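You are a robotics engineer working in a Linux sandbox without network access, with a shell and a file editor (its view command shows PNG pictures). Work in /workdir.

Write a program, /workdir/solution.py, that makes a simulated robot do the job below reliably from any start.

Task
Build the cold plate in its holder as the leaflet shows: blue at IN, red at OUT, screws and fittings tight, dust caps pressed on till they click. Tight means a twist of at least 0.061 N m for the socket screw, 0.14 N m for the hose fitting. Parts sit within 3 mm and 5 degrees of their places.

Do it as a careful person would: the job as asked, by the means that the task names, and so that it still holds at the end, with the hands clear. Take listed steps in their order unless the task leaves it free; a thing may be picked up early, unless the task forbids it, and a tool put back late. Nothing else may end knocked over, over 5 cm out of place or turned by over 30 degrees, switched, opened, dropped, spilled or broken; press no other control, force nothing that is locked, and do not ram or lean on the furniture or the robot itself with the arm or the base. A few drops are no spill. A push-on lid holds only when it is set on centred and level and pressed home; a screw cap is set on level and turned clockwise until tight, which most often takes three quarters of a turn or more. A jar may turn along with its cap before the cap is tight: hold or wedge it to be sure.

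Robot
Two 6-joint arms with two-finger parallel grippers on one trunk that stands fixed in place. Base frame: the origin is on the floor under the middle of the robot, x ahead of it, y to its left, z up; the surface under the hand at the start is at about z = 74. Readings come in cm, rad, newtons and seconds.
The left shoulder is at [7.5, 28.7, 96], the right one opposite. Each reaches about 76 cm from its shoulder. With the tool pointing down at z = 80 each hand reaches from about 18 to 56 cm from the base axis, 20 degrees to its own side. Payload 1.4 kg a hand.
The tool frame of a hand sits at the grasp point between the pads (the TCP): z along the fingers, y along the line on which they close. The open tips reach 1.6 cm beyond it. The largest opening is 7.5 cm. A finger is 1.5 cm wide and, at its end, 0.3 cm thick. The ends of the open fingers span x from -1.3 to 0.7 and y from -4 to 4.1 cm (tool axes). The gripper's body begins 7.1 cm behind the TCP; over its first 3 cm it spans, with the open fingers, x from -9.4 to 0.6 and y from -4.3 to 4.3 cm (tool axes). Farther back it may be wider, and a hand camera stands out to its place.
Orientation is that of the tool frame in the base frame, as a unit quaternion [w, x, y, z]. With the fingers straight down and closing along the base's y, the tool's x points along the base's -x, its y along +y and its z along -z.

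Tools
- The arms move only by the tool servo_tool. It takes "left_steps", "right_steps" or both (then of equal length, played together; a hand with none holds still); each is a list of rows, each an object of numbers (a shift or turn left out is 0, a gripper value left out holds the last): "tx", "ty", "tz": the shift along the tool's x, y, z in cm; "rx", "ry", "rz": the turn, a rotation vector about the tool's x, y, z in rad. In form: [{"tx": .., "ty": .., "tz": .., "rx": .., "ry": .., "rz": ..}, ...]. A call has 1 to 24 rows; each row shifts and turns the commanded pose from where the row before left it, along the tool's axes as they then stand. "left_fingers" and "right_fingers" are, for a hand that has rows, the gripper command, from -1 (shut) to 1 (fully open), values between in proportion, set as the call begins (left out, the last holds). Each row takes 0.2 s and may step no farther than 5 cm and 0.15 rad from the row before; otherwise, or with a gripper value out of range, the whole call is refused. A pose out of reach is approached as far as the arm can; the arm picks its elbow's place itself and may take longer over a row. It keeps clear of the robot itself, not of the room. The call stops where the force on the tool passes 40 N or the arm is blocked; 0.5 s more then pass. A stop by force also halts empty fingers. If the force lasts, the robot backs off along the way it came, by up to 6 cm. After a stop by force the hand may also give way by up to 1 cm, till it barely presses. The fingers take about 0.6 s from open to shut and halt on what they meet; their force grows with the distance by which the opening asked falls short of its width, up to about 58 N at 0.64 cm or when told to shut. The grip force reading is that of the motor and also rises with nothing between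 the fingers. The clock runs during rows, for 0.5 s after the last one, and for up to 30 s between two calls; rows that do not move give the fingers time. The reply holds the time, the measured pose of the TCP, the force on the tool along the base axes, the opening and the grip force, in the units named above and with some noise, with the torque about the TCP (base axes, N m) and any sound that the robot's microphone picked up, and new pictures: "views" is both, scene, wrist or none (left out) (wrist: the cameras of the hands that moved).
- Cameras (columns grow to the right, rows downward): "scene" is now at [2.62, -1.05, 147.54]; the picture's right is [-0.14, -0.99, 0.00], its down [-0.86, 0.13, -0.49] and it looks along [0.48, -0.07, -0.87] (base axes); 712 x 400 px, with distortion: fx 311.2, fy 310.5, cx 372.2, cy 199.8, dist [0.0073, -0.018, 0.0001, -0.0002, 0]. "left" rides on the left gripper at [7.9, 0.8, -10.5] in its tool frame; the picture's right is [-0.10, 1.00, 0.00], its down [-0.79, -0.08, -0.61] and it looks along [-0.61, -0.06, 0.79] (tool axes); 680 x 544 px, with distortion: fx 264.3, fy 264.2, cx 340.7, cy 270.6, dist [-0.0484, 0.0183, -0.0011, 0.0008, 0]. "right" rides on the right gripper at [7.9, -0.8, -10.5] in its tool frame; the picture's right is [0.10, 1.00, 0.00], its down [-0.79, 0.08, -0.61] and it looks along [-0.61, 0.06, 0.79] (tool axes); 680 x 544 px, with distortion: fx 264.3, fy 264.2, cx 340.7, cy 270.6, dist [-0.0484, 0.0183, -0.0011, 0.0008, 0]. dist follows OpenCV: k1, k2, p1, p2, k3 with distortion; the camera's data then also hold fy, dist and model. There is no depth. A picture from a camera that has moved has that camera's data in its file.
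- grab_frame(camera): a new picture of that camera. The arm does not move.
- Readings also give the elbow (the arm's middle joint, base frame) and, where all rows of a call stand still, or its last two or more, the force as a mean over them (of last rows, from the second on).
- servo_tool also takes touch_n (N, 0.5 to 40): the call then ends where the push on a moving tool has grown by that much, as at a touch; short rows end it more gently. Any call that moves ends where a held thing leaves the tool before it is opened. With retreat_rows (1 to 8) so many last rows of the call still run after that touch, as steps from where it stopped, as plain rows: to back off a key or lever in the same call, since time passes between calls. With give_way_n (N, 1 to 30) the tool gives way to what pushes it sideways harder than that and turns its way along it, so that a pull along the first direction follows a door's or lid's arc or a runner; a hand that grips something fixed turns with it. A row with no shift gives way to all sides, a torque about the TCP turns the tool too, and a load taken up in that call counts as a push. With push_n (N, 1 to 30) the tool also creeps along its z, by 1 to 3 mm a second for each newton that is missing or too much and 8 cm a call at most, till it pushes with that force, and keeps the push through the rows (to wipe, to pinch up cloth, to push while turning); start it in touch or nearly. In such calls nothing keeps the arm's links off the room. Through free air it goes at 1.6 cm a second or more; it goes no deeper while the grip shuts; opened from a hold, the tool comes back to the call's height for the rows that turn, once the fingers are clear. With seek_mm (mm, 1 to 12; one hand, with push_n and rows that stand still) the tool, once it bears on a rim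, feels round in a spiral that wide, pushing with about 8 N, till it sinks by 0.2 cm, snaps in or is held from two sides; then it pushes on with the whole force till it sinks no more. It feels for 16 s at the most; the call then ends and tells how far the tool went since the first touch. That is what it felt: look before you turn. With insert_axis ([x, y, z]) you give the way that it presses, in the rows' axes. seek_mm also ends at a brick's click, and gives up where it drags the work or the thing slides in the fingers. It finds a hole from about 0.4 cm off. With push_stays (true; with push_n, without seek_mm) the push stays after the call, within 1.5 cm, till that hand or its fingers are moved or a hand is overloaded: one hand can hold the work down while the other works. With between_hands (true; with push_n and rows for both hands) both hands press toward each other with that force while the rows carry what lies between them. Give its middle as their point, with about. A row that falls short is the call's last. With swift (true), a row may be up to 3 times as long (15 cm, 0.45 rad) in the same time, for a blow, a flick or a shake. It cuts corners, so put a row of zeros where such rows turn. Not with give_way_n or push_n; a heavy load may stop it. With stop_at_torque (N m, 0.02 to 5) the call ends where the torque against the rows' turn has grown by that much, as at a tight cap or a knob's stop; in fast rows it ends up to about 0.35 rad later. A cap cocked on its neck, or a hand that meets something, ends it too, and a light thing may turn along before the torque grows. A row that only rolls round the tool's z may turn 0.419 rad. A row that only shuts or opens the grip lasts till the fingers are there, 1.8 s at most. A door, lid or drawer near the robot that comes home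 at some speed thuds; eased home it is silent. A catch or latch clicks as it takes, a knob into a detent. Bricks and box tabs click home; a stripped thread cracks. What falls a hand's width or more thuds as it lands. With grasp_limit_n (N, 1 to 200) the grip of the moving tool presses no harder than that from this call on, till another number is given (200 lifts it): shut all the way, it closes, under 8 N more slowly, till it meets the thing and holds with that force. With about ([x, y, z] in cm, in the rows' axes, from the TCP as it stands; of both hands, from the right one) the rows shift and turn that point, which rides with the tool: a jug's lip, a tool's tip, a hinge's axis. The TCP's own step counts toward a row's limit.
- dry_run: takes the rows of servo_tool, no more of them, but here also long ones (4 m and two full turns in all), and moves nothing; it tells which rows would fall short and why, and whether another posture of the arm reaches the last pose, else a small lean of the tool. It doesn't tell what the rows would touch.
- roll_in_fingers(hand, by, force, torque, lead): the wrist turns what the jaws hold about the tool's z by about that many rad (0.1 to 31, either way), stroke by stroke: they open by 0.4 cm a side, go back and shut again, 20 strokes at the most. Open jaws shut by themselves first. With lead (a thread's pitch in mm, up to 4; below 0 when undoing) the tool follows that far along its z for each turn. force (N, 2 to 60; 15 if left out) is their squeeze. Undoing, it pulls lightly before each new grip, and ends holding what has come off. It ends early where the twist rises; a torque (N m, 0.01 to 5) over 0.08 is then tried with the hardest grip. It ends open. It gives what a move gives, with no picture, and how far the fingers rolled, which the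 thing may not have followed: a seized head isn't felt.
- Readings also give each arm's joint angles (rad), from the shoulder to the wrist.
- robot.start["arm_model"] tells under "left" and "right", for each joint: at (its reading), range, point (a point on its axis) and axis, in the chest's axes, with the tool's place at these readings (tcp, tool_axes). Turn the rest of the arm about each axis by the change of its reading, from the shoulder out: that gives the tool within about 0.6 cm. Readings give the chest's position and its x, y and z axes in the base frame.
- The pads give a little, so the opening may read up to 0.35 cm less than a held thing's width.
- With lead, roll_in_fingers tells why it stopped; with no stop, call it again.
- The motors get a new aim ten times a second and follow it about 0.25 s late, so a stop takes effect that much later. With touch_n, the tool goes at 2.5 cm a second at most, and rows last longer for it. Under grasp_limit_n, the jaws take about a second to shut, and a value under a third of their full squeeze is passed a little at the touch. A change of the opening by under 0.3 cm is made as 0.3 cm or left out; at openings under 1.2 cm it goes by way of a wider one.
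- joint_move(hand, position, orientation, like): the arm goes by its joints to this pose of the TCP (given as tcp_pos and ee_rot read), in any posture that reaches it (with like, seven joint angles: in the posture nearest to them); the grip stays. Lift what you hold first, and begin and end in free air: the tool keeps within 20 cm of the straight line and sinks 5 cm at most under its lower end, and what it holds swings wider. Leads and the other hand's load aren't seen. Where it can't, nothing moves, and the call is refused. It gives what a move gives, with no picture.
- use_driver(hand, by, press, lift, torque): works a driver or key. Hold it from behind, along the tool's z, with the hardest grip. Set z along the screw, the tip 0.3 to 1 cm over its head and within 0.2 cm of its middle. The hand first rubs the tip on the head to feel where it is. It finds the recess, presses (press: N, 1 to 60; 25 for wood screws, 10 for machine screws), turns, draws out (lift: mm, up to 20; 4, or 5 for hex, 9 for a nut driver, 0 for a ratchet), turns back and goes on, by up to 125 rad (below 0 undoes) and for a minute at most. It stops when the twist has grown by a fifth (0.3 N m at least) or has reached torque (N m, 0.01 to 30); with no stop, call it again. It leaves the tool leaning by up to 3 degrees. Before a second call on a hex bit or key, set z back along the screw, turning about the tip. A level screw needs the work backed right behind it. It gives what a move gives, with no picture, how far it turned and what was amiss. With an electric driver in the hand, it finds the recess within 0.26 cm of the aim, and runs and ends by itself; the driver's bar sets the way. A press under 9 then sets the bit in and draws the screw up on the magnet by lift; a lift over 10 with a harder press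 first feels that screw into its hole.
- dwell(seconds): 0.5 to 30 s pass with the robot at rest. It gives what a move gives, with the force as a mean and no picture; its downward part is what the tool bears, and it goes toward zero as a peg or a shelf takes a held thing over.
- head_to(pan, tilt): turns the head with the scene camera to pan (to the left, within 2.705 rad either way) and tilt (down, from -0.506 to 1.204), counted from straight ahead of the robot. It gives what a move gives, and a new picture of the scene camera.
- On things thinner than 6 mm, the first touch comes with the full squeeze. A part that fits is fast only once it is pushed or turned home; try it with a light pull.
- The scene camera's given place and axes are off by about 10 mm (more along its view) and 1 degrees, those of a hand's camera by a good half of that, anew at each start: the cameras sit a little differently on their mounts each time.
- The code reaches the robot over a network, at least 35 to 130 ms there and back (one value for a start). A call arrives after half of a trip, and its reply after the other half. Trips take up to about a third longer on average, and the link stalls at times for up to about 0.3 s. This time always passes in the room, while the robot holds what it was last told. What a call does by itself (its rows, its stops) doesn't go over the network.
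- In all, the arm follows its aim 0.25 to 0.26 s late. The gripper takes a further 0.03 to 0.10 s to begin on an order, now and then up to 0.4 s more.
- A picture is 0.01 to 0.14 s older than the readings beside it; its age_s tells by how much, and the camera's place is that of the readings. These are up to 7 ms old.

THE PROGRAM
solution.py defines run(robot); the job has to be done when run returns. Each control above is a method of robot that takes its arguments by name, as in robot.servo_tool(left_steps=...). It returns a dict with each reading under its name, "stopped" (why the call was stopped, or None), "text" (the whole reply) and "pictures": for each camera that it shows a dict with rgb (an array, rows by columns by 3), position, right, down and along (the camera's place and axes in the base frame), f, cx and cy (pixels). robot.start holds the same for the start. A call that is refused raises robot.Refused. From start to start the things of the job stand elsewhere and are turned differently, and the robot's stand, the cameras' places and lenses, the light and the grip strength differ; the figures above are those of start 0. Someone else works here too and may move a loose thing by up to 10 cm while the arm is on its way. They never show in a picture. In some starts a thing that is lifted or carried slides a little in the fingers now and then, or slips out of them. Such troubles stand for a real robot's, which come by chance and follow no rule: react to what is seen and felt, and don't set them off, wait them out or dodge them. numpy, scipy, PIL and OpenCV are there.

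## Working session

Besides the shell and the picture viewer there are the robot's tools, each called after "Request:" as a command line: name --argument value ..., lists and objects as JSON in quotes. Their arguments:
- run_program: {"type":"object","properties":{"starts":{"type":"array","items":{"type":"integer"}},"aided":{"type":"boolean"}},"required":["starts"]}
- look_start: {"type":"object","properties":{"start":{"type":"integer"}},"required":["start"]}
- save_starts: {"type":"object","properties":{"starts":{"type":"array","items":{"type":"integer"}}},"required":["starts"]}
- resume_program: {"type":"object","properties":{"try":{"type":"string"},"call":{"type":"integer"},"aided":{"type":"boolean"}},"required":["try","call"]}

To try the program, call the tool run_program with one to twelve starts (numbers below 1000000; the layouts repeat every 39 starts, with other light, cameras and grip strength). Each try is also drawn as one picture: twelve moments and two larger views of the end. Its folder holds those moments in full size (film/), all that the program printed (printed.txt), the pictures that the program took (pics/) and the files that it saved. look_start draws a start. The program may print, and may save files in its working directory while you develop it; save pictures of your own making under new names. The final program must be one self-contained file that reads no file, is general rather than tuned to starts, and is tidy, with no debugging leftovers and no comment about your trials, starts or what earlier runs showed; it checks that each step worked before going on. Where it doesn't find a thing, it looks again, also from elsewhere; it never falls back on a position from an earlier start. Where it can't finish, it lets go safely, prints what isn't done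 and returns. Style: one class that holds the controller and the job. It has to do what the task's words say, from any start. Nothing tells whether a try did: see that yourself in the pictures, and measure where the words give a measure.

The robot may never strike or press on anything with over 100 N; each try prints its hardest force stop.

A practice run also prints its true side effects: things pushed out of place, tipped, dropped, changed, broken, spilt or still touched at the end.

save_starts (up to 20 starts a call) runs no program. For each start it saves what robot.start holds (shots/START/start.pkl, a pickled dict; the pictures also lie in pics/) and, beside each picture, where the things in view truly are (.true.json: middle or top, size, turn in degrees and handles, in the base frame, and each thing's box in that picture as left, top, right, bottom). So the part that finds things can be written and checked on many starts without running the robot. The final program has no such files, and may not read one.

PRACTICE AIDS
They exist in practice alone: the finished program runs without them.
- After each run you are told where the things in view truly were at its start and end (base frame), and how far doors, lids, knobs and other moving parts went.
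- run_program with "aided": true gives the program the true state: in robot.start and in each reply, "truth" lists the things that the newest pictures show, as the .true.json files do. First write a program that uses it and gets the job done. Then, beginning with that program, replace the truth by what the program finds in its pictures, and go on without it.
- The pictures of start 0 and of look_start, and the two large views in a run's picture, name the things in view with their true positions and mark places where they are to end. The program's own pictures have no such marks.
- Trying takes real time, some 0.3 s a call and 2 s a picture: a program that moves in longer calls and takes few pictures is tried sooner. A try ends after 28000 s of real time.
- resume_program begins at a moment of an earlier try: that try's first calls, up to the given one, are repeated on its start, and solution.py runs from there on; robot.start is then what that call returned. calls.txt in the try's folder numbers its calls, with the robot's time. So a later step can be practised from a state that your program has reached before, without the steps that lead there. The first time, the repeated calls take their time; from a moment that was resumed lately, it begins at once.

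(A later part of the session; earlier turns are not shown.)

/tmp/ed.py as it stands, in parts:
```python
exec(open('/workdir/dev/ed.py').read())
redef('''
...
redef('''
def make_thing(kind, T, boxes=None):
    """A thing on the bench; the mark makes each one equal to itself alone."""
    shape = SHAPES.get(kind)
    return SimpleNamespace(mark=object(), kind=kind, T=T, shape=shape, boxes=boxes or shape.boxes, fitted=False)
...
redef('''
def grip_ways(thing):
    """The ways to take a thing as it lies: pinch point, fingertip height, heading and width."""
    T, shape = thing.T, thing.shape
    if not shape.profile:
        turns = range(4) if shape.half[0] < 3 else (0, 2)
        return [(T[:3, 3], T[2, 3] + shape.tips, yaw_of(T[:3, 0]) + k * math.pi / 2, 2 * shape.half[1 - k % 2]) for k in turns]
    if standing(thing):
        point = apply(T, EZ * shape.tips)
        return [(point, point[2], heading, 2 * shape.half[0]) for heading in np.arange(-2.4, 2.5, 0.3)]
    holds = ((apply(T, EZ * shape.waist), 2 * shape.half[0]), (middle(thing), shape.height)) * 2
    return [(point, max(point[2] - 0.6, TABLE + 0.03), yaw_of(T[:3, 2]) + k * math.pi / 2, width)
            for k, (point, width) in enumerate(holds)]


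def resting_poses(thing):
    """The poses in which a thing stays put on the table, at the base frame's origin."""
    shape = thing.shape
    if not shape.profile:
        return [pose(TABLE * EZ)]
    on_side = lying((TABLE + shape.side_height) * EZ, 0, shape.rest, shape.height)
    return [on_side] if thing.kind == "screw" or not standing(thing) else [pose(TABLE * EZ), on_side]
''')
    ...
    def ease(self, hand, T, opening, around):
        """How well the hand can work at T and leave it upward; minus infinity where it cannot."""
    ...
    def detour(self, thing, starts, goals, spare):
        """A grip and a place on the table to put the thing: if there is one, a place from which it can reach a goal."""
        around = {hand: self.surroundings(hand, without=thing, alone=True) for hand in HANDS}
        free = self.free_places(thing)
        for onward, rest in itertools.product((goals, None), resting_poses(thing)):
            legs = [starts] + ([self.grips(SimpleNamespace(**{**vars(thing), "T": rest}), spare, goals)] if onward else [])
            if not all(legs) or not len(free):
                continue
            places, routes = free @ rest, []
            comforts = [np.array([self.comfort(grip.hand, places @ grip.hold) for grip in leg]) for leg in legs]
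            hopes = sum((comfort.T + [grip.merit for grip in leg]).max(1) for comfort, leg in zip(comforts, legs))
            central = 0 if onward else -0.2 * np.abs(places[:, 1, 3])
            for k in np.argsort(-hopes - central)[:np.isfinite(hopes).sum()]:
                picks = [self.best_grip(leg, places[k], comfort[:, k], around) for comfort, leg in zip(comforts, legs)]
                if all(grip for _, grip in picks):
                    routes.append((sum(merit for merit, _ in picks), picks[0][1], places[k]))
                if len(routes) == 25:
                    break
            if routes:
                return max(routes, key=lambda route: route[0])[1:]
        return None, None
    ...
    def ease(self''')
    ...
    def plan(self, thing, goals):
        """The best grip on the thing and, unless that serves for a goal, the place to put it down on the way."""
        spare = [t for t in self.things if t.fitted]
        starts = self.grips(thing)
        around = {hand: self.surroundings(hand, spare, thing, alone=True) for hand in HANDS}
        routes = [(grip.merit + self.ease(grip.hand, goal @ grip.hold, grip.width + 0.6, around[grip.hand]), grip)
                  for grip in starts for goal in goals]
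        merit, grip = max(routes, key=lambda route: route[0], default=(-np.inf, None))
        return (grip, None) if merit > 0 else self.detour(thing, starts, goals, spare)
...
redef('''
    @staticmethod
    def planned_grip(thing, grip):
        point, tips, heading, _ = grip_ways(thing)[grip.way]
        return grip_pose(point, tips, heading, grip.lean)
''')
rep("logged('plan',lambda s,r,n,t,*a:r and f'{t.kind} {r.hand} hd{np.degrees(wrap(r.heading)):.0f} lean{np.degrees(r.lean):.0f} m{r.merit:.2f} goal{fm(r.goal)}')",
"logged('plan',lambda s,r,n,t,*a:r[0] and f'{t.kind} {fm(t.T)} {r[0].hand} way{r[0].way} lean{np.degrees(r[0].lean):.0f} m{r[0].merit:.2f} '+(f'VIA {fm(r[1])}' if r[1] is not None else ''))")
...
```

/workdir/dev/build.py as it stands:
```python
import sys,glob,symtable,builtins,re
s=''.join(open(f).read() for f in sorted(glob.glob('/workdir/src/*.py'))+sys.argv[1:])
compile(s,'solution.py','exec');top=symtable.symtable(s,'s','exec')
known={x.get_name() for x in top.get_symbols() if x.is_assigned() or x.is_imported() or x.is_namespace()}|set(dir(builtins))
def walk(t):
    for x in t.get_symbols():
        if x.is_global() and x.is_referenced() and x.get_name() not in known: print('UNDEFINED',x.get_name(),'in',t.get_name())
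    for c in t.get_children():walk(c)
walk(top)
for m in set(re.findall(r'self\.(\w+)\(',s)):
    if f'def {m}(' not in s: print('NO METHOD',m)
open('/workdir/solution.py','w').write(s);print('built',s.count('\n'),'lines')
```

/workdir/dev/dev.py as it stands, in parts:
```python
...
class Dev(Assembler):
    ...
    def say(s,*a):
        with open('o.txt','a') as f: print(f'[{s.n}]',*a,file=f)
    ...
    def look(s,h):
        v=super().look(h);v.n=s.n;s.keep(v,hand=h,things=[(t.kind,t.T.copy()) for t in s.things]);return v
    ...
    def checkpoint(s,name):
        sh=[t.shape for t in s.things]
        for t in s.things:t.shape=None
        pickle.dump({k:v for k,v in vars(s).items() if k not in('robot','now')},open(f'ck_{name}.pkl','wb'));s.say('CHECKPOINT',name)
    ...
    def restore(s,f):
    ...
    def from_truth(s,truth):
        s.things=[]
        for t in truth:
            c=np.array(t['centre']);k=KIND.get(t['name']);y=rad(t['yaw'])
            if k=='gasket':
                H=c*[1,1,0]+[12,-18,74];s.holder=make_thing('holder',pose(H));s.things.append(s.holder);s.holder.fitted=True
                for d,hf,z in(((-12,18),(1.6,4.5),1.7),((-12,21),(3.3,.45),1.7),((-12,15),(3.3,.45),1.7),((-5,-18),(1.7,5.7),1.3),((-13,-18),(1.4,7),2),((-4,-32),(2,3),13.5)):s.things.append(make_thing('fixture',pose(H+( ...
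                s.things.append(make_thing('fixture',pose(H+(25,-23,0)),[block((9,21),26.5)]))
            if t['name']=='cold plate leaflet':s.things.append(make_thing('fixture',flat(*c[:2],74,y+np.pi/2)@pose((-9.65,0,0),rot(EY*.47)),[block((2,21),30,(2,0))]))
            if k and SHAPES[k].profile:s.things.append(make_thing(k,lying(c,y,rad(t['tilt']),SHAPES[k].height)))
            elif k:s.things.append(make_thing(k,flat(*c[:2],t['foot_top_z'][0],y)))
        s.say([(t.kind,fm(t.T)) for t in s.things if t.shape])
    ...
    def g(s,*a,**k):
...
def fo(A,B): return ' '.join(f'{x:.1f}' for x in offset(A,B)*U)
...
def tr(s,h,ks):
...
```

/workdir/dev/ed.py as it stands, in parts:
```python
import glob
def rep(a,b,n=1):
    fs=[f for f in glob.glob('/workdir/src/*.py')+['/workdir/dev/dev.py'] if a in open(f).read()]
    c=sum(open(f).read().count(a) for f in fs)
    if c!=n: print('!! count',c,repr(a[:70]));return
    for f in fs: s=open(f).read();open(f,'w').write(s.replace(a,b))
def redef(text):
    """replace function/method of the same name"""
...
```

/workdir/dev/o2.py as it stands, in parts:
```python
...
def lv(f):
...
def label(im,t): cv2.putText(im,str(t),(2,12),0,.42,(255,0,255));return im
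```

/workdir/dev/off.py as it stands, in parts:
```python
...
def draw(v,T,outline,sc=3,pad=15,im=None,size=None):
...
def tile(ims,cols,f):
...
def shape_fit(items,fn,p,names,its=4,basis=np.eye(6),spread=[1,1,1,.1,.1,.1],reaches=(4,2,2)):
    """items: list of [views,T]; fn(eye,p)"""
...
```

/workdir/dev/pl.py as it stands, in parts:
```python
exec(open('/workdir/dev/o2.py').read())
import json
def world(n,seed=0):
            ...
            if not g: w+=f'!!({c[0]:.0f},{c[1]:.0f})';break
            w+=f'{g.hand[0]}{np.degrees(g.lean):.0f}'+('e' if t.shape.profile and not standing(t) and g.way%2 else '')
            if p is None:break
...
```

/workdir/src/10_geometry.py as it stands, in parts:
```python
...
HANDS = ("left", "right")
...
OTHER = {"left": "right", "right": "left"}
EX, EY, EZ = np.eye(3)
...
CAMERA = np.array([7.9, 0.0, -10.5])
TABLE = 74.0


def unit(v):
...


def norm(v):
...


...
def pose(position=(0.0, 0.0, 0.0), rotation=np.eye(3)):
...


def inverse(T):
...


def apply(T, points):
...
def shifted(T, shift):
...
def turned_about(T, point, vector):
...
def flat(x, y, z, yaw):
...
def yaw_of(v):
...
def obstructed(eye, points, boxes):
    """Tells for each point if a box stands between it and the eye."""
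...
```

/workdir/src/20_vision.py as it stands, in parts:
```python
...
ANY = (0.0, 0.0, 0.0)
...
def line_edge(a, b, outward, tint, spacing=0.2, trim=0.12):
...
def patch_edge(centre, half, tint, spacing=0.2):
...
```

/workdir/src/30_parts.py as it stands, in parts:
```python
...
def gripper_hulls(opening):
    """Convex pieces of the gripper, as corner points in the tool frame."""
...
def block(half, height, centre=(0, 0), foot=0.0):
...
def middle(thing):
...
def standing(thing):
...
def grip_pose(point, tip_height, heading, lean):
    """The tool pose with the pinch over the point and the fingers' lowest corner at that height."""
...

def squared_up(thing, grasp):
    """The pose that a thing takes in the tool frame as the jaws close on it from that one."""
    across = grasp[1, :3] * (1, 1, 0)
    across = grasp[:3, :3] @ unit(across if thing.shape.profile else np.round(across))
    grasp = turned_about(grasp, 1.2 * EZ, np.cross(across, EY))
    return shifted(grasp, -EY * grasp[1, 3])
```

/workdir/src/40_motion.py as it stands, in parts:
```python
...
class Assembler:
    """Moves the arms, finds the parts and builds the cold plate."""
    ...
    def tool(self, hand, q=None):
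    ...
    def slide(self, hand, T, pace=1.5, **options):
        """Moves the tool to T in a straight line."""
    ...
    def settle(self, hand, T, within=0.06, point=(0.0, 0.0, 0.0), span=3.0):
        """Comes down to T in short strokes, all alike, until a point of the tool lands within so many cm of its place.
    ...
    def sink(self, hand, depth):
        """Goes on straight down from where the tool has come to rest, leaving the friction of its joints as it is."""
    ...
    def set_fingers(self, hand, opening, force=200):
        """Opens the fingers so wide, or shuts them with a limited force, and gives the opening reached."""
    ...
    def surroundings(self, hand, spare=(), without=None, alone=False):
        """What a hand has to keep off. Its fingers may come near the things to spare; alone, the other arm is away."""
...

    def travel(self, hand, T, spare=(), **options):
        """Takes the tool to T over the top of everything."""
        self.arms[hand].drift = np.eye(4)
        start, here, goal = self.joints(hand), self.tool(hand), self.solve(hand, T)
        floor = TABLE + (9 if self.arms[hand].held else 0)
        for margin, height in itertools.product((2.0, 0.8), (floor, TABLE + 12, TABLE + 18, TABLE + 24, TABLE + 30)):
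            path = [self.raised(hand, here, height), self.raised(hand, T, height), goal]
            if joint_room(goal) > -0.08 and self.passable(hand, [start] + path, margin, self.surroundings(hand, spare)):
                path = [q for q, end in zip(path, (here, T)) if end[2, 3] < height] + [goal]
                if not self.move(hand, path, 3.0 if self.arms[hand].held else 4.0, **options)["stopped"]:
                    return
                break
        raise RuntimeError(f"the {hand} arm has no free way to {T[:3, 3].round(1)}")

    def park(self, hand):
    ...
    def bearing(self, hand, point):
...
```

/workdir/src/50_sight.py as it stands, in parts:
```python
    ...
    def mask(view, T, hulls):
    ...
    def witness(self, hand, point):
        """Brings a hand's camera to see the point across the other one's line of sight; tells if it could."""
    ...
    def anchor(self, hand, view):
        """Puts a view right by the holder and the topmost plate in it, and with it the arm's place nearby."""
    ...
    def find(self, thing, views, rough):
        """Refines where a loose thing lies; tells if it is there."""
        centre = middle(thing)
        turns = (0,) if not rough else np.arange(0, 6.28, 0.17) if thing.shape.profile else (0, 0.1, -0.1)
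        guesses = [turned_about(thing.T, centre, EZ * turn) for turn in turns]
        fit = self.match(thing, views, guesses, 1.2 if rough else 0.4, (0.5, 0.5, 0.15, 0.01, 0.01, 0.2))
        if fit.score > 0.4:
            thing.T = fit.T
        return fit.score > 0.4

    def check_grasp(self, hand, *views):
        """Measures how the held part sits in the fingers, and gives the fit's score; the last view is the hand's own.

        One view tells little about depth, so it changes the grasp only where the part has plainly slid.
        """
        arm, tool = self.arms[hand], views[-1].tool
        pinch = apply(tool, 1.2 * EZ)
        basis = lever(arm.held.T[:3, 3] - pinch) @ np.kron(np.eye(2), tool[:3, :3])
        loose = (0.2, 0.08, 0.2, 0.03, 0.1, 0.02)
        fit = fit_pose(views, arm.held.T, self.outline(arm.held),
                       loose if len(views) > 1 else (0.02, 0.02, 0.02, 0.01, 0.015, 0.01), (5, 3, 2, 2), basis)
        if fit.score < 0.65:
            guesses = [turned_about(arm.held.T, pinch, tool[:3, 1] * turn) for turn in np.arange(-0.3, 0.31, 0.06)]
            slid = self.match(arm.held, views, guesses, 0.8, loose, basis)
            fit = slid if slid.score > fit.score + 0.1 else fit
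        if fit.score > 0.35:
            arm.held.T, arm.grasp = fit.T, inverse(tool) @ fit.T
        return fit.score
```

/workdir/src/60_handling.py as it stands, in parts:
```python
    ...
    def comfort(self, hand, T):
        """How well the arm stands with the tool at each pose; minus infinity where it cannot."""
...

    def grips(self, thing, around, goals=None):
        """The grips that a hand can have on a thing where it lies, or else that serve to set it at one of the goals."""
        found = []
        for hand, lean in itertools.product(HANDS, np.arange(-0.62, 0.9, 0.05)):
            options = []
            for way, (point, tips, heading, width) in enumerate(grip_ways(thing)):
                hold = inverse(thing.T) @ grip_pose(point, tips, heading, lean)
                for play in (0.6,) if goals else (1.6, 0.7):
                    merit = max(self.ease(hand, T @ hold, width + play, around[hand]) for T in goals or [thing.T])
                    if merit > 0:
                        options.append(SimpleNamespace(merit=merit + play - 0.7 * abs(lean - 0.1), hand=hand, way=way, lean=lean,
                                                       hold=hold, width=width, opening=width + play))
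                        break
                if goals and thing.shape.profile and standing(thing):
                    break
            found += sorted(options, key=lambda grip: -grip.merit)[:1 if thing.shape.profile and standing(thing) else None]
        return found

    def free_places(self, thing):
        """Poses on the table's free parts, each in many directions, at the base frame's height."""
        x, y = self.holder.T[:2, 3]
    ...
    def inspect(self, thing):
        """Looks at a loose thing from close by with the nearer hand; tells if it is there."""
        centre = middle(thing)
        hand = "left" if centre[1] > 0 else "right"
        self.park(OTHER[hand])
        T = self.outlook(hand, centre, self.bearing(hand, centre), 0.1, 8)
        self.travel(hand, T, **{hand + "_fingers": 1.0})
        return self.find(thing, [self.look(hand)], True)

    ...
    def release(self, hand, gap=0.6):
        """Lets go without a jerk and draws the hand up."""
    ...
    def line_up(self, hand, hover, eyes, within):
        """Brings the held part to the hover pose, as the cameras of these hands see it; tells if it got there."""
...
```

View /tmp/a.png

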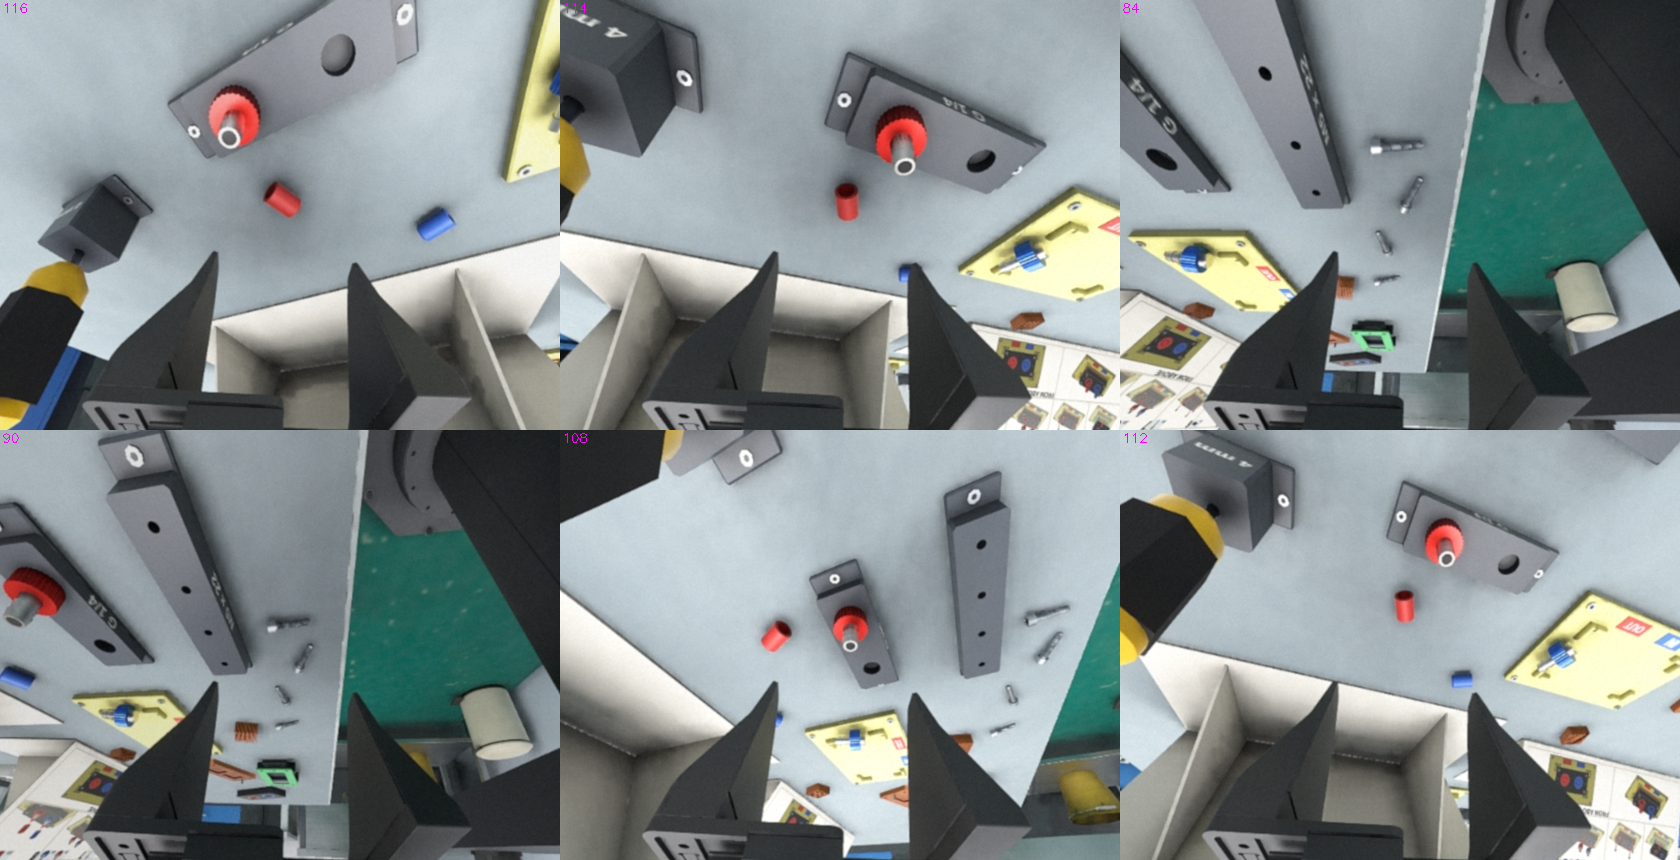

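```bash
cd /workdir && cat > /tmp/r1.py <<'EOF'
exec(open('/workdir/dev/o2.py').read())
H=np.array([53.5,3,74]);ims=[]
def L(n):
    v=lv(f'/workdir/runs/014_start11/v/{n}.pkl');v.hidden[4:-4,4:-4]=0;Assembler.mask(v,v.tool,gripper_hulls(v.opening));return v
def fn(eye,p):
    a,b,h,fl,fh=p;e=[patch_edge(h*EZ,(a,b),ANY)]
    for s in(1,-1):
        e.append(line_edge((-a,s*fl,fh),(a,s*fl,fh),s*EY,ANY))
        for k in(1,-1): e.append(line_edge((k*a,s*b,fh),(k*a,s*fl,fh),k*EX,ANY))
    e=np.vstack(e);return e[~obstructed(eye,e[:,:3],[block((a,b),h)])]
for name,d,p,ns in(('frack',(-5,-18,0),(1.5,4,1.2,5.3,.3),(116,114,110,98,108,112,90,7)),('srack',(-13,-18,0),(1.2,7.2,1.8,8.5,.3),(84,90,86,92,108,76,106,80,82)),('driver',(-4,-32,0),(1.6,1.6,4,2.9,.3),(114,112,116,110,106))):
    items=[[[L(n)],pose(H+d)] for n in ns]
    items=[[[L(n) for n in ns],pose(H+d)]]
    p=shape_fit(items,fn,p,'a b h fl fh',5,np.eye(6)[:,:2],[1,1],(10,6,3))
    print(name,items[0][1][:3,3]-H)
    for v in items[0][0][:4]: ims.append(draw(v,items[0][1],lambda e:fn(e,p),size=(400,330)))
tile(ims,4,'/tmp/a.png')
EOF
python /tmp/r1.py; grep -o '"name": "hex driver"[^}]*' shots/11/pics/000_scene.true.json | head -2; python -c "
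import json
for t in json.load(open('/workdir/shots/11/pics/000_scene.true.json'))['things']:
    if 'driver' in t['name'] or 'gasket' in t['name']:print(t)"
```

```text
a=1.537 b=4.021 h=1.151 fl=5.290 fh=0.220 score [0.3 0.3] res 0.993
frack [ -4.91 -17.43   0.  ]
a=1.294 b=7.226 h=1.643 fl=8.487 fh=0.209 score [0.54 0.54] res 0.568
srack [-13.03 -19.54   0.  ]
a=1.550 b=1.598 h=4.122 fl=2.877 fh=0.452 score [0.32 0.32] res 0.755
driver [ -4.01 -32.21   0.  ]
"name": "hex driver", "centre": [50.1, -29.1, 80.9], "size": [3.2, 2.8, 13.0], "yaw": -90.0, "tilt": 2, "foot_top_z": [74.4, 87.5], "box": [509, 201, 530, 227]
{'name': 'fibre gasket', 'centre': [41.5, 21.0, 75.8], 'size': [11.2, 5.6, 0.2], 'yaw': -90.0, 'tilt': 0, 'foot_top_z': [75.7, 75.9], 'box': [295, 232, 336, 255]}
{'name': 'hex driver', 'centre': [50.1, -29.1, 80.9], 'size': [3.2, 2.8, 13.0], 'yaw': -90.0, 'tilt': 2, 'foot_top_z': [74.4, 87.5], 'box': [509, 201, 530, 227]}
```

View /tmp/a.png

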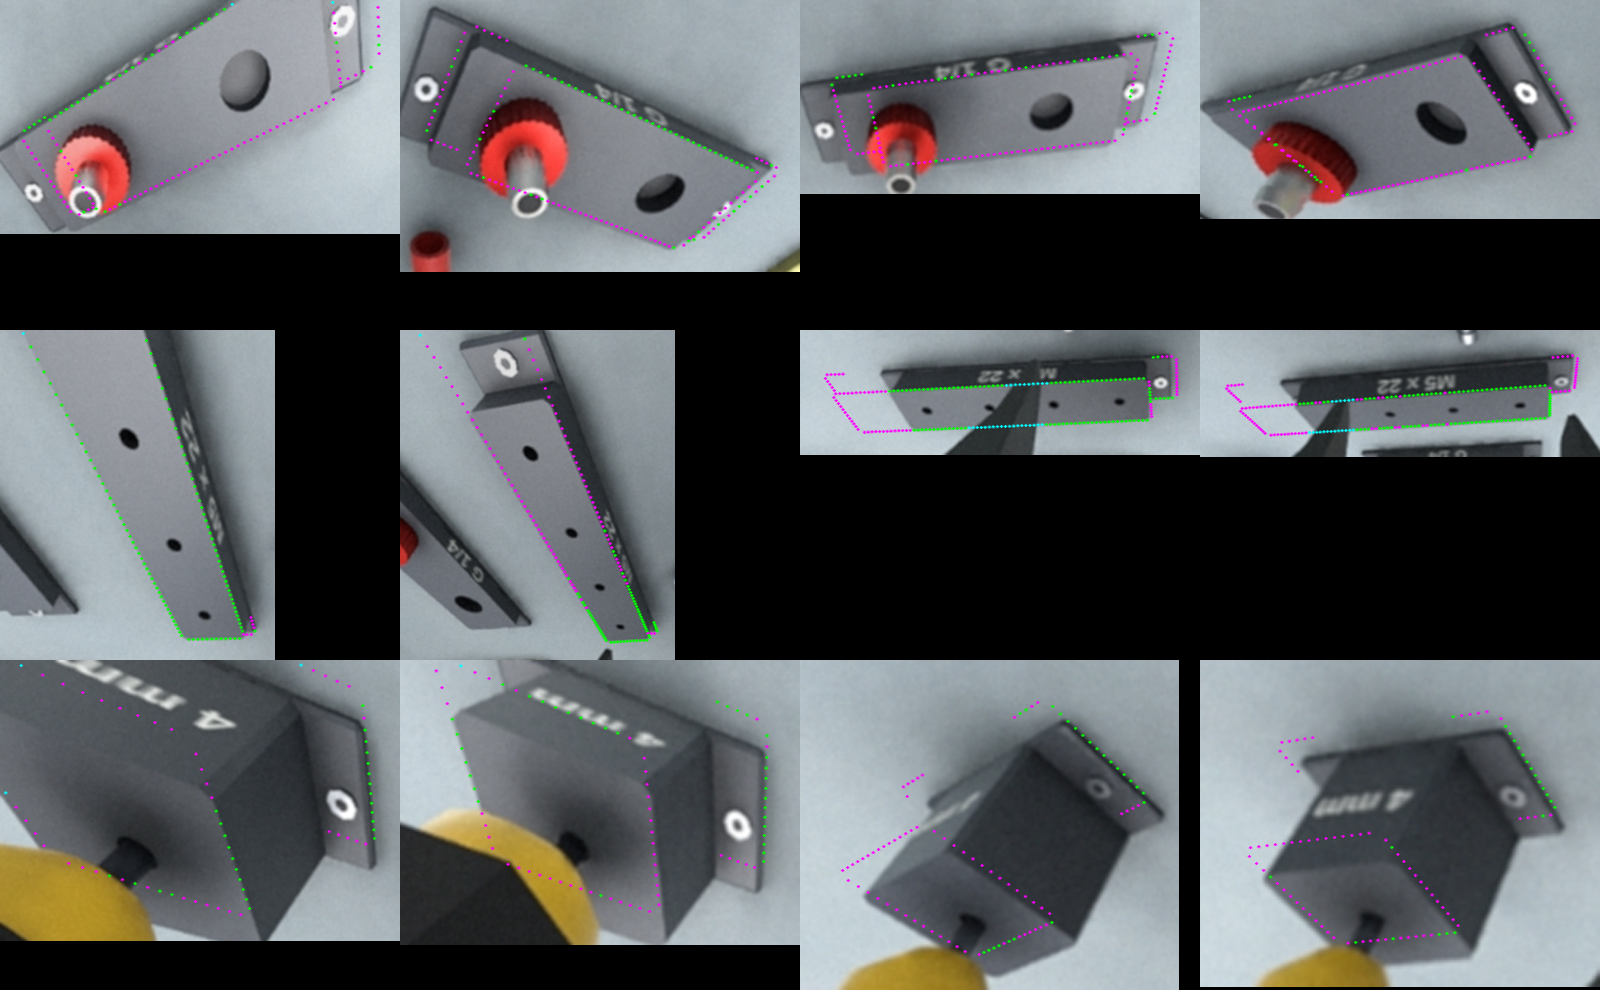

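```bash
cd /workdir && sed -i 's/(1.5,4,1.2,5.3,.3)/(1.7,4.2,1.15,5.5,.2)/; s/(1.2,7.2,1.8,8.5,.3)/(1.3,5.7,1.65,7,.2)/; s/(-4,-32,0),(1.6,1.6,4,2.9,.3)/(-3.5,-32,0),(1.75,1.75,4.4,3,.2)/; s/(10,6,3))/(6,4,3))/; s/\[1,1\],(6/[.1,.1],(6/' /tmp/r1.py && python /tmp/r1.py
```

```text
a=1.693 b=4.162 h=1.120 fl=5.523 fh=0.204 score [0.34 0.34] res 0.802
frack [ -4.88 -18.08   0.  ]
a=1.317 b=5.738 h=1.625 fl=7.004 fh=0.160 score [0.65 0.65] res 0.549
srack [-13.01 -18.05   0.  ]
a=1.684 b=1.740 h=4.444 fl=2.993 fh=0.303 score [0.36 0.36] res 0.674
driver [ -3.55 -32.16   0.  ]
```

View /tmp/a.png

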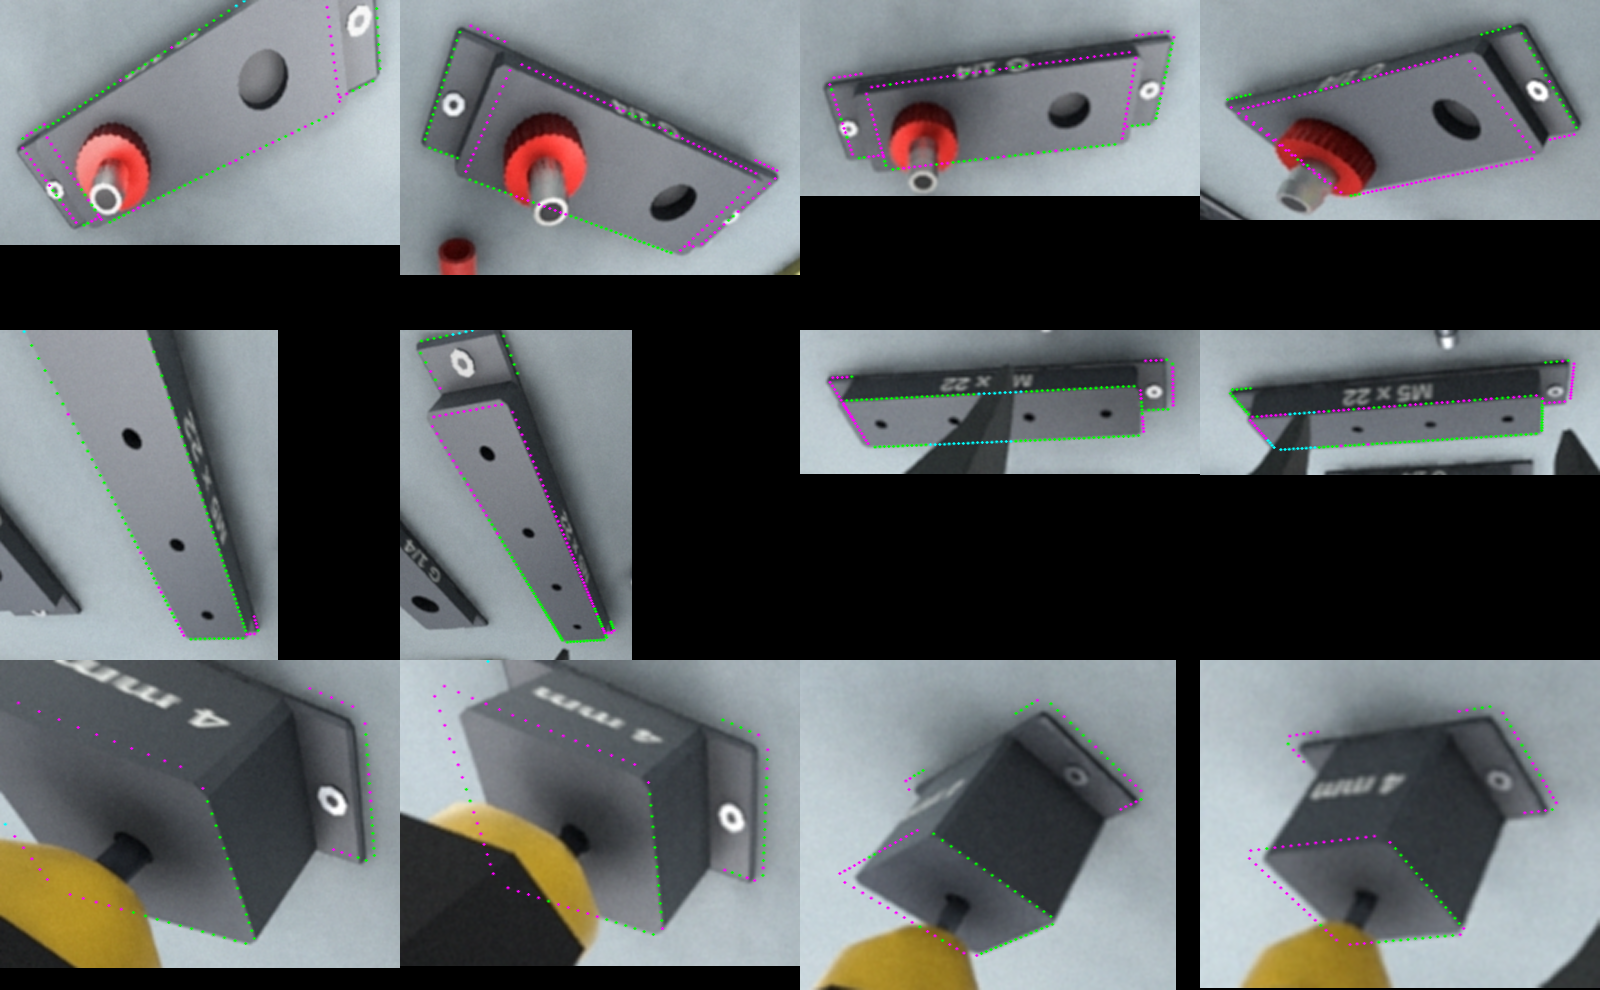

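```bash
cd /workdir && python - <<'EOF'
exec(open('/workdir/dev/ed.py').read())
rep('''def make_thing(kind''','''# What is bolted to the bench round the holder: the gasket's stand, two racks and the driver in its block.
FIXTURES = [block((3.3, 0.45), 1.7, (-12, y)) for y in (15, 21)] + [
    box for centre, (x, y), height in (((-12, 18), (1.6, 3.2), 1.2), ((-5, -18), (1.7, 4.25), 1.15),
                                       ((-13, -18), (1.3, 5.8), 1.65), ((-3.5, -32), (1.9, 1.9), 13.6))
    for box in (block((x, y), height, centre), block((x, y + 1.3), 0.2, centre))]


def make_thing(kind''')
s=open('/workdir/dev/dev.py').read()
i=s.index("                for d,hf,z in(");j=s.index("\n",i)
open('/workdir/dev/dev.py','w').write(s[:i]+"                s.things.append(make_thing('fixture',pose(H),FIXTURES))"+s[j:])
redef('''
def grip_ways(thing):
    """The ways to take a thing as it lies. Those with a flaw will only do for laying it elsewhere."""
    T, shape = thing.T, thing.shape
    if shape.profile and standing(thing):
        point = apply(T, EZ * shape.tips)
        return [SimpleNamespace(point=point, tips=point[2], heading=heading, width=2 * shape.half[0], flaw=0, skew=0)
                for heading in np.arange(-2.4, 2.5, 0.3)]
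    if shape.profile:
        along, waist, centre = yaw_of(T[:3, 2]), apply(T, EZ * shape.waist), middle(thing)
        holds = [(point, max(point[2] - depth, TABLE + 0.03), turn, width, flaw + 0.6 - depth) for depth in (0.6, 0.25)
                 for point, turn, width, flaw in ((waist, 0, 2 * shape.half[0], 0), (centre, 1, shape.height, 0.3))]
        if thing.kind == "screw":
            holds[2:] = [(point, max(point[2] - 0.3, TABLE + 0.03), 0, 0.5, 0.5) for point in apply(T, np.outer((0.6, 1.4), EZ))]
    else:
        along, tips = yaw_of(T[:3, 0]), T[2, 3] + shape.tips
        holds = [(T[:3, 3], tips, turn, 2 * shape.half[1 - turn], 0) for turn in (0, 1) if shape.half[1 - turn] < 3]
    return [SimpleNamespace(point=point, tips=tips, heading=along + (turn + back) * math.pi / 2 + skew, width=width,
                            flaw=flaw + 6 * abs(skew), skew=abs(skew))
            for point, tips, turn, width, flaw in holds for back in (0, 2) for skew in (0, 0.18, -0.18, 0.36, -0.36)]
''')
redef('''
    def grips(self, thing, around, goals=None):
        """The grips that a hand can have on a thing where it lies, or else that serve to set it at one of the goals."""
        found, ways, round_ = [], grip_ways(thing), thing.shape.profile and standing(thing)
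        for hand, lean in itertools.product(HANDS, np.arange(-0.62, 0.9, 0.05)):
            options = []
            for number, way in enumerate(ways[:1] if goals and round_ else ways):
                hold = inverse(thing.T) @ grip_pose(way.point, way.tips, way.heading, lean)
                poses = np.array(goals or [thing.T]) @ hold
                poses = poses[self.comfort(hand, poses) > 0]
                for play in (1.6, 0.7) if not goals else () if way.flaw else (0.6,):
                    opening = min(way.width + play + 3 * way.skew, 7.5)
                    merit = max((self.ease(hand, T, opening, around[hand]) for T in poses), default=-np.inf)
                    if merit > 0:
                        options.append(SimpleNamespace(merit=merit + play - way.flaw - 0.7 * abs(lean - 0.1), hand=hand, way=number,
                                                       lean=lean, hold=hold, width=way.width, opening=opening, flaw=way.flaw))
                        break
            found += sorted(options, key=lambda grip: -grip.merit)[:1 if round_ else None]
        return found
''')
rep("for grip in starts for goal in goals]","for grip in starts if not grip.flaw for goal in goals]")
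rep("            legs = [starts] + (","            legs = [sorted(starts, key=lambda grip: -grip.merit)[:60]] + (")
EOF
sed -i "s/+('e' if t.shape.profile and not standing(t) and g.way%2 else '')/+(f'({g.flaw:.1f})' if g.flaw>.4 else '')/" dev/pl.py
cat > dev/plall.sh <<'EOF'
cd /workdir; (timeout 550 python dev/pl.py "range(0,20)" $1 > /tmp/a.txt 2>&1 & timeout 550 python dev/pl.py "range(20,39)" $1 > /tmp/b.txt 2>&1; wait); cat /tmp/a.txt /tmp/b.txt > /tmp/pl.txt
python - <<'E'
import re
t=open('/tmp/pl.txt').read()
if 'Traceback' in t: print(t[-700:])
for l in t.split('\n'):
    w=[x for x in l.split() if '!!' in x or re.search(r'\([1-9]\.',x) or x.count('>')+x.count('^')>1]
    if w: print(l.split()[0],*w,l.split()[-1])
print('stagings',t.count('>'),t.count('^'))
E
EOF
bash dev/plall.sh 0
```

```text
2 C!!(61,10) 21s
5 Cr36(1.1)>r-21 19s
6 S!!(23,-25) 31s
10 Ml45(2.2)>l48 F!!(54,5) 20s
11 Fr50(1.4)>r-30 16s
15 S!!(37,-23) 17s
23 Sr7(1.4)>r-21 25s
25 Ml25(1.1)>l45 S!!(47,-34) 17s
28 Ml48(1.1)>l48 25s
29 Fr-4(2.2)>r-30 22s
33 Fr-15(2.8)>r-30 17s
37 Bl33(1.1)>l48 21s
38 Cr36(1.1)>r-21 19s
stagings 161 0
```

```bash
cd /workdir && cat > /tmp/r2.py <<'EOF'
__name__='x'
exec(open('/workdir/dev/pl.py').read())
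ims=[]
for n,c in((2,(61,10)),(6,(23,-25)),(15,(37,-23)),(25,(47,-34)),(33,(53,-34)),(10,(60,26))):
    s=world(n);t=min([t for t in s.things if t.shape],key=lambda t:norm(middle(t)[:2]-c))
    im=np.full((480,480,3),255,np.uint8);px=lambda p:np.rint(np.c_[240-(p[:,1]-c[1])*20,240-(p[:,0]-c[0])*20]).astype(np.int32)
    for o in s.things:
        for f,h in o.boxes:
            P_=apply(o.T@f,np.array(list(itertools.product(*[(-x,x) for x in h]))));cv2.polylines(im,[cv2.convexHull(px(P_))],True,(0,0,255) if o is t else (0,0,0))
    ims.append(label(im,f'{n} {middle(t)-s.holder.T[:3,3]}'))
tile(ims,3,'/tmp/a.png')
EOF
python /tmp/r2.py; ls runs/008_start2/pics | head -5
```

```text
000_left.json
000_left.png
000_right.json
000_right.png
000_scene.json
```

View /tmp/a.png

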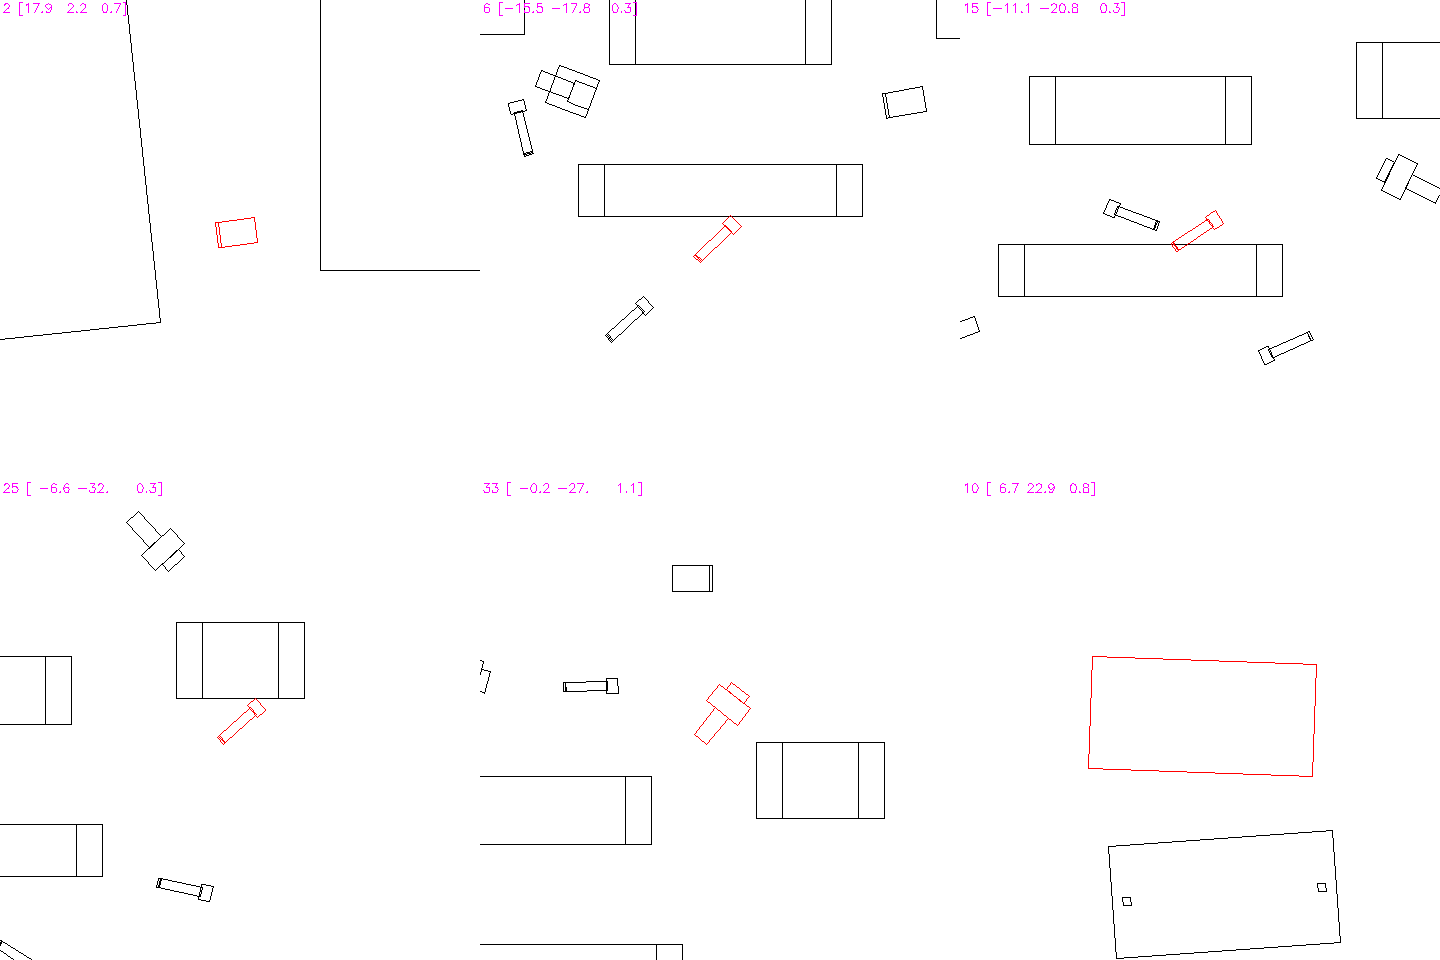

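```bash
cd /workdir && python - <<'EOF'
exec(open('/workdir/dev/ed.py').read())
rep('''        holds = [(point, max(point[2] - depth, TABLE + 0.03), turn, width, flaw + 0.6 - depth) for depth in (0.6, 0.25)
''','''        holds = [(point, point[2] - min(depth, shape.half[0]), turn, width, flaw + 0.6 - depth) for depth in (0.6, 0.25)
''')
rep("[(point, max(point[2] - 0.3, TABLE + 0.03), 0, 0.5, 0.5)","[(point, point[2] - 0.33, 0, 0.5, 0.5)")
rep("TABLE = 74.0\n","PINCH = np.array([0.0, 0.0, 1.2])\nTABLE = 74.0\n")
rep("turned_about(grasp, 1.2 * EZ,","turned_about(grasp, PINCH,")
rep("apply(tool, 1.2 * EZ)","apply(tool, PINCH)")
redef('''
    @staticmethod
    def planned_grip(thing, grip):
        way = grip_ways(thing)[grip.way]
        return grip_pose(way.point, way.tips, way.heading, grip.lean)
''')
redef('''
    def take(self, thing, grip):
        """Picks the thing up; tells if the hand holds it."""
        hand, arm = grip.hand, self.arms[grip.hand]
        self.park(OTHER[hand])
        self.travel(hand, shifted(self.planned_grip(thing, grip), 3.5 * EZ), max(grip.opening, 4))
        if not self.find(thing, [self.look(hand)], False):
            return False
        self.set_fingers(hand, grip.opening)
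        self.settle(hand, shifted(self.planned_grip(thing, grip), 1.2 * EZ), 0.25, PINCH, 0)
        if not self.find(thing, [self.look(hand)], False):
            return False
        T = self.planned_grip(thing, grip)
        self.settle(hand, shifted(T, 0.2 * EZ), 0.12, PINCH, 0)
        self.lower(hand, T[2, 3], 0.4)
        width = self.set_fingers(hand, 0, thing.shape.squeeze)
        if max(grip.width - 0.45, 0.15) < width < grip.width + 0.25 + 3 * grip.skew:
            arm.held, arm.grasp = thing, inverse(self.tool(hand)) @ thing.T
            if width < grip.width + 0.1:
                arm.grasp = squared_up(thing, arm.grasp)
        else:
            self.set_fingers(hand, grip.opening)
        self.slide(hand, shifted(T, 3.5 * EZ), 1.0)
        return arm.held is not None
''')
redef('''
    def lower(self, hand, height, give=0.8):
        """Lets the tool down to that height, or until it trails its aim by so much; gives the height reached."""
        aimed = reached = self.tool(hand)[2, 3]
        while reached > height + 0.05 and aimed > reached - give:
            step = np.clip(reached - height, 0.25, 0.5)
            self.sink(hand, step)
            aimed, reached = aimed - step, self.tool(hand)[2, 3]
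        return reached
''')
redef('''
def squared_up(thing, grasp):
    """The pose that a thing takes in the tool frame as the jaws close on it from that one."""
    across = grasp[1, :3] * (1, 1, 0) if thing.shape.profile and abs(grasp[1, 2]) < 0.7 else np.round(grasp[1, :3])
    grasp = turned_about(grasp, PINCH, np.cross(grasp[:3, :3] @ unit(across), EY))
    return shifted(grasp, -EY * apply(grasp, EZ * thing.shape.height / 2))
''')
rep("opening=opening, flaw=way.flaw))","opening=opening, flaw=way.flaw,\n                                                       skew=way.skew))")
rep("def travel(self, hand, T, spare=(), **options):","def travel(self, hand, T, opening=None):")
rep('''        floor = TABLE + (9 if''','''        options = {} if opening is None else {hand + "_fingers": min(opening / 3.75 - 1, 1.0)}
        floor = TABLE + (9 if''')
rep("margin, self.surroundings(hand, spare)):","margin, self.surroundings(hand)):")
rep('self.travel(hand, T, **{hand + "_fingers": 1.0})','self.travel(hand, T, 7.5)',2)
rep("1.2 if rough else 0.4, (0.5, 0.5, 0.15, 0.01, 0.01, 0.2))","1.2 if rough else 0.4,\n                         (0.5, 0.5, 0.15, 0.01, 0.01, 0.2) if rough else (0.12, 0.12, 0.12, 0.01, 0.01, 0.05))")
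EOF
cat > dev/e11.py <<'EOF'
def main(s):
    s.restore('/workdir/runs/033_start8/ck_tight.pkl')
    M=[t for t in s.things if t.kind=='manifold'][0]
    t=min([t for t in s.things if 'fitting' in t.kind],key=lambda t:norm(middle(t)-(41.4,5.9,75)))
    goals=[M.T@flat(-2.4,0,1.5,y) for y in np.arange(0,6.28,.262)]
    for leg in range(3):
        s.inspect(t);g,p=s.plan(t,goals);h=g.hand;a=s.arms[h];o=OTHER[h]
        assert s.take(t,g)
        s.check_grasp(h,s.look(h))
        if p is None:break
        T=p@g.hold;s.travel(h,shifted(T,2*EZ));s.settle(h,shifted(T,.3*EZ),.4);s.lower(h,T[2,3]-.1,.4);s.release(h,1.2);t.T=p
    ar=s.surroundings(h,[x for x in s.things if x.fitted],alone=True)
    goal=max(goals,key=lambda G:s.ease(h,G@inverse(a.grasp),2.8,ar));goal=shifted(goal,.1*EZ);c=goal[:3,3]
    s.travel(h,shifted(goal,2.5*EZ)@inverse(a.grasp));s.check_grasp(h,s.anchor(h,s.look(h)));s.slide(h,shifted(goal,.9*EZ)@inverse(a.grasp))
    rep=lambda w:(s.say(w,fo(goal,s.tool(h)@a.grasp),s.now[h+'_wrist_force']),tr(s,o,['blue fitting']))
    s.say(s.witness(o,c));s.say(s.line_up(h,shifted(goal,.25*EZ),[o,h],.06));rep('lined')
    s.lower(h,s.tool(h)[2,3]-.75);rep('down');s.checkpoint('down')
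    r=s.bearing(h,c)
    for lean in (.3,.45,.6,.75,.9,1):
        s.say(lean,''.join('#' if s.ease(h,grip_pose(c,c[2]+.3,r+x,lean),3.2,ar)>0 else '.' for x in np.arange(-2,2.01,.1)))
    s.release(h);tr(s,o,['blue fitting']);t.fitted=True;s.look(o);s.checkpoint('in')
EOF
python dev/build.py dev/dev.py dev/e11.py
```

```text
built 1254 lines
```

Request:
resume_program --try "033_start8" --call 543 --aided true

```text
start 8: the program ran to its end; ended at 740 s after 69 calls; force stops 0; side effects: none; picture: runs/035_start8/film.png
truly, at the start (base frame, cm): copper base plate middle [50.7, 30.4, 74.9], turned -98.0 degrees; skived fin insert middle [40.9, 43.5, 74.6], turned -27.0 degrees; skived fin insert middle [47.0, 16.9, 74.6], turned 69.0 degrees; fibre gasket middle [41.5, 26.0, 75.8], turned -90.0 degrees; manifold block middle [52.4, 47.2, 74.8], turned -88.0 degrees; socket screw middle [48.3, -8.0, 75.7], turned 18.0 degrees; socket screw middle [40.3, 12.6, 74.3], turned -170.0 degrees; socket screw middle [40.5, -11.5, 75.7], turned -90.0 degrees; socket screw middle [45.2, -22.8, 74.3], turned -157.0 degrees; hose fitting middle [41.4, 5.9, 75.1], turned -20.0 degrees; dust cap middle [61.5, 4.9, 74.7], turned -122.0 degrees; hose fitting middle [55.7, -13.1, 75.1], turned 156.0 degrees; dust cap middle [54.0, -7.3, 74.7], turned 116.0 degrees; hex driver middle [50.1, -24.1, 80.9], turned -90.0 degrees; cold plate leaflet middle [72.3, 30.8, 87.3], turned -86.0 degrees
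truly, at the end (base frame, cm): copper base plate middle [53.5, 8.0, 75.7], turned 90.0 degrees; fibre gasket middle [53.5, 7.9, 75.7], turned -90.0 degrees; manifold block middle [53.5, 8.0, 76.6], turned -90.0 degrees; socket screw middle [48.3, -8.0, 75.7], turned 18.0 degrees; socket screw middle [40.3, 12.6, 74.3], turned -170.0 degrees; socket screw middle [51.5, 3.2, 76.5], turned -64.0 degrees; hose fitting middle [53.5, 10.4, 78.9], turned 73.0 degrees; dust cap middle [61.5, 4.9, 74.7], turned -122.0 degrees; hose fitting middle [55.7, -13.1, 75.1], turned 156.0 degrees; dust cap middle [54.0, -7.3, 74.7], turned 116.0 degrees; cold plate leaflet middle [72.3, 30.8, 87.3], turned -86.0 degrees; hex driver middle [50.1, -24.1, 80.9], turned -90.0 degrees; fansink leaflet middle [75.6, -15.0, 87.3], turned 90.0 degrees
```

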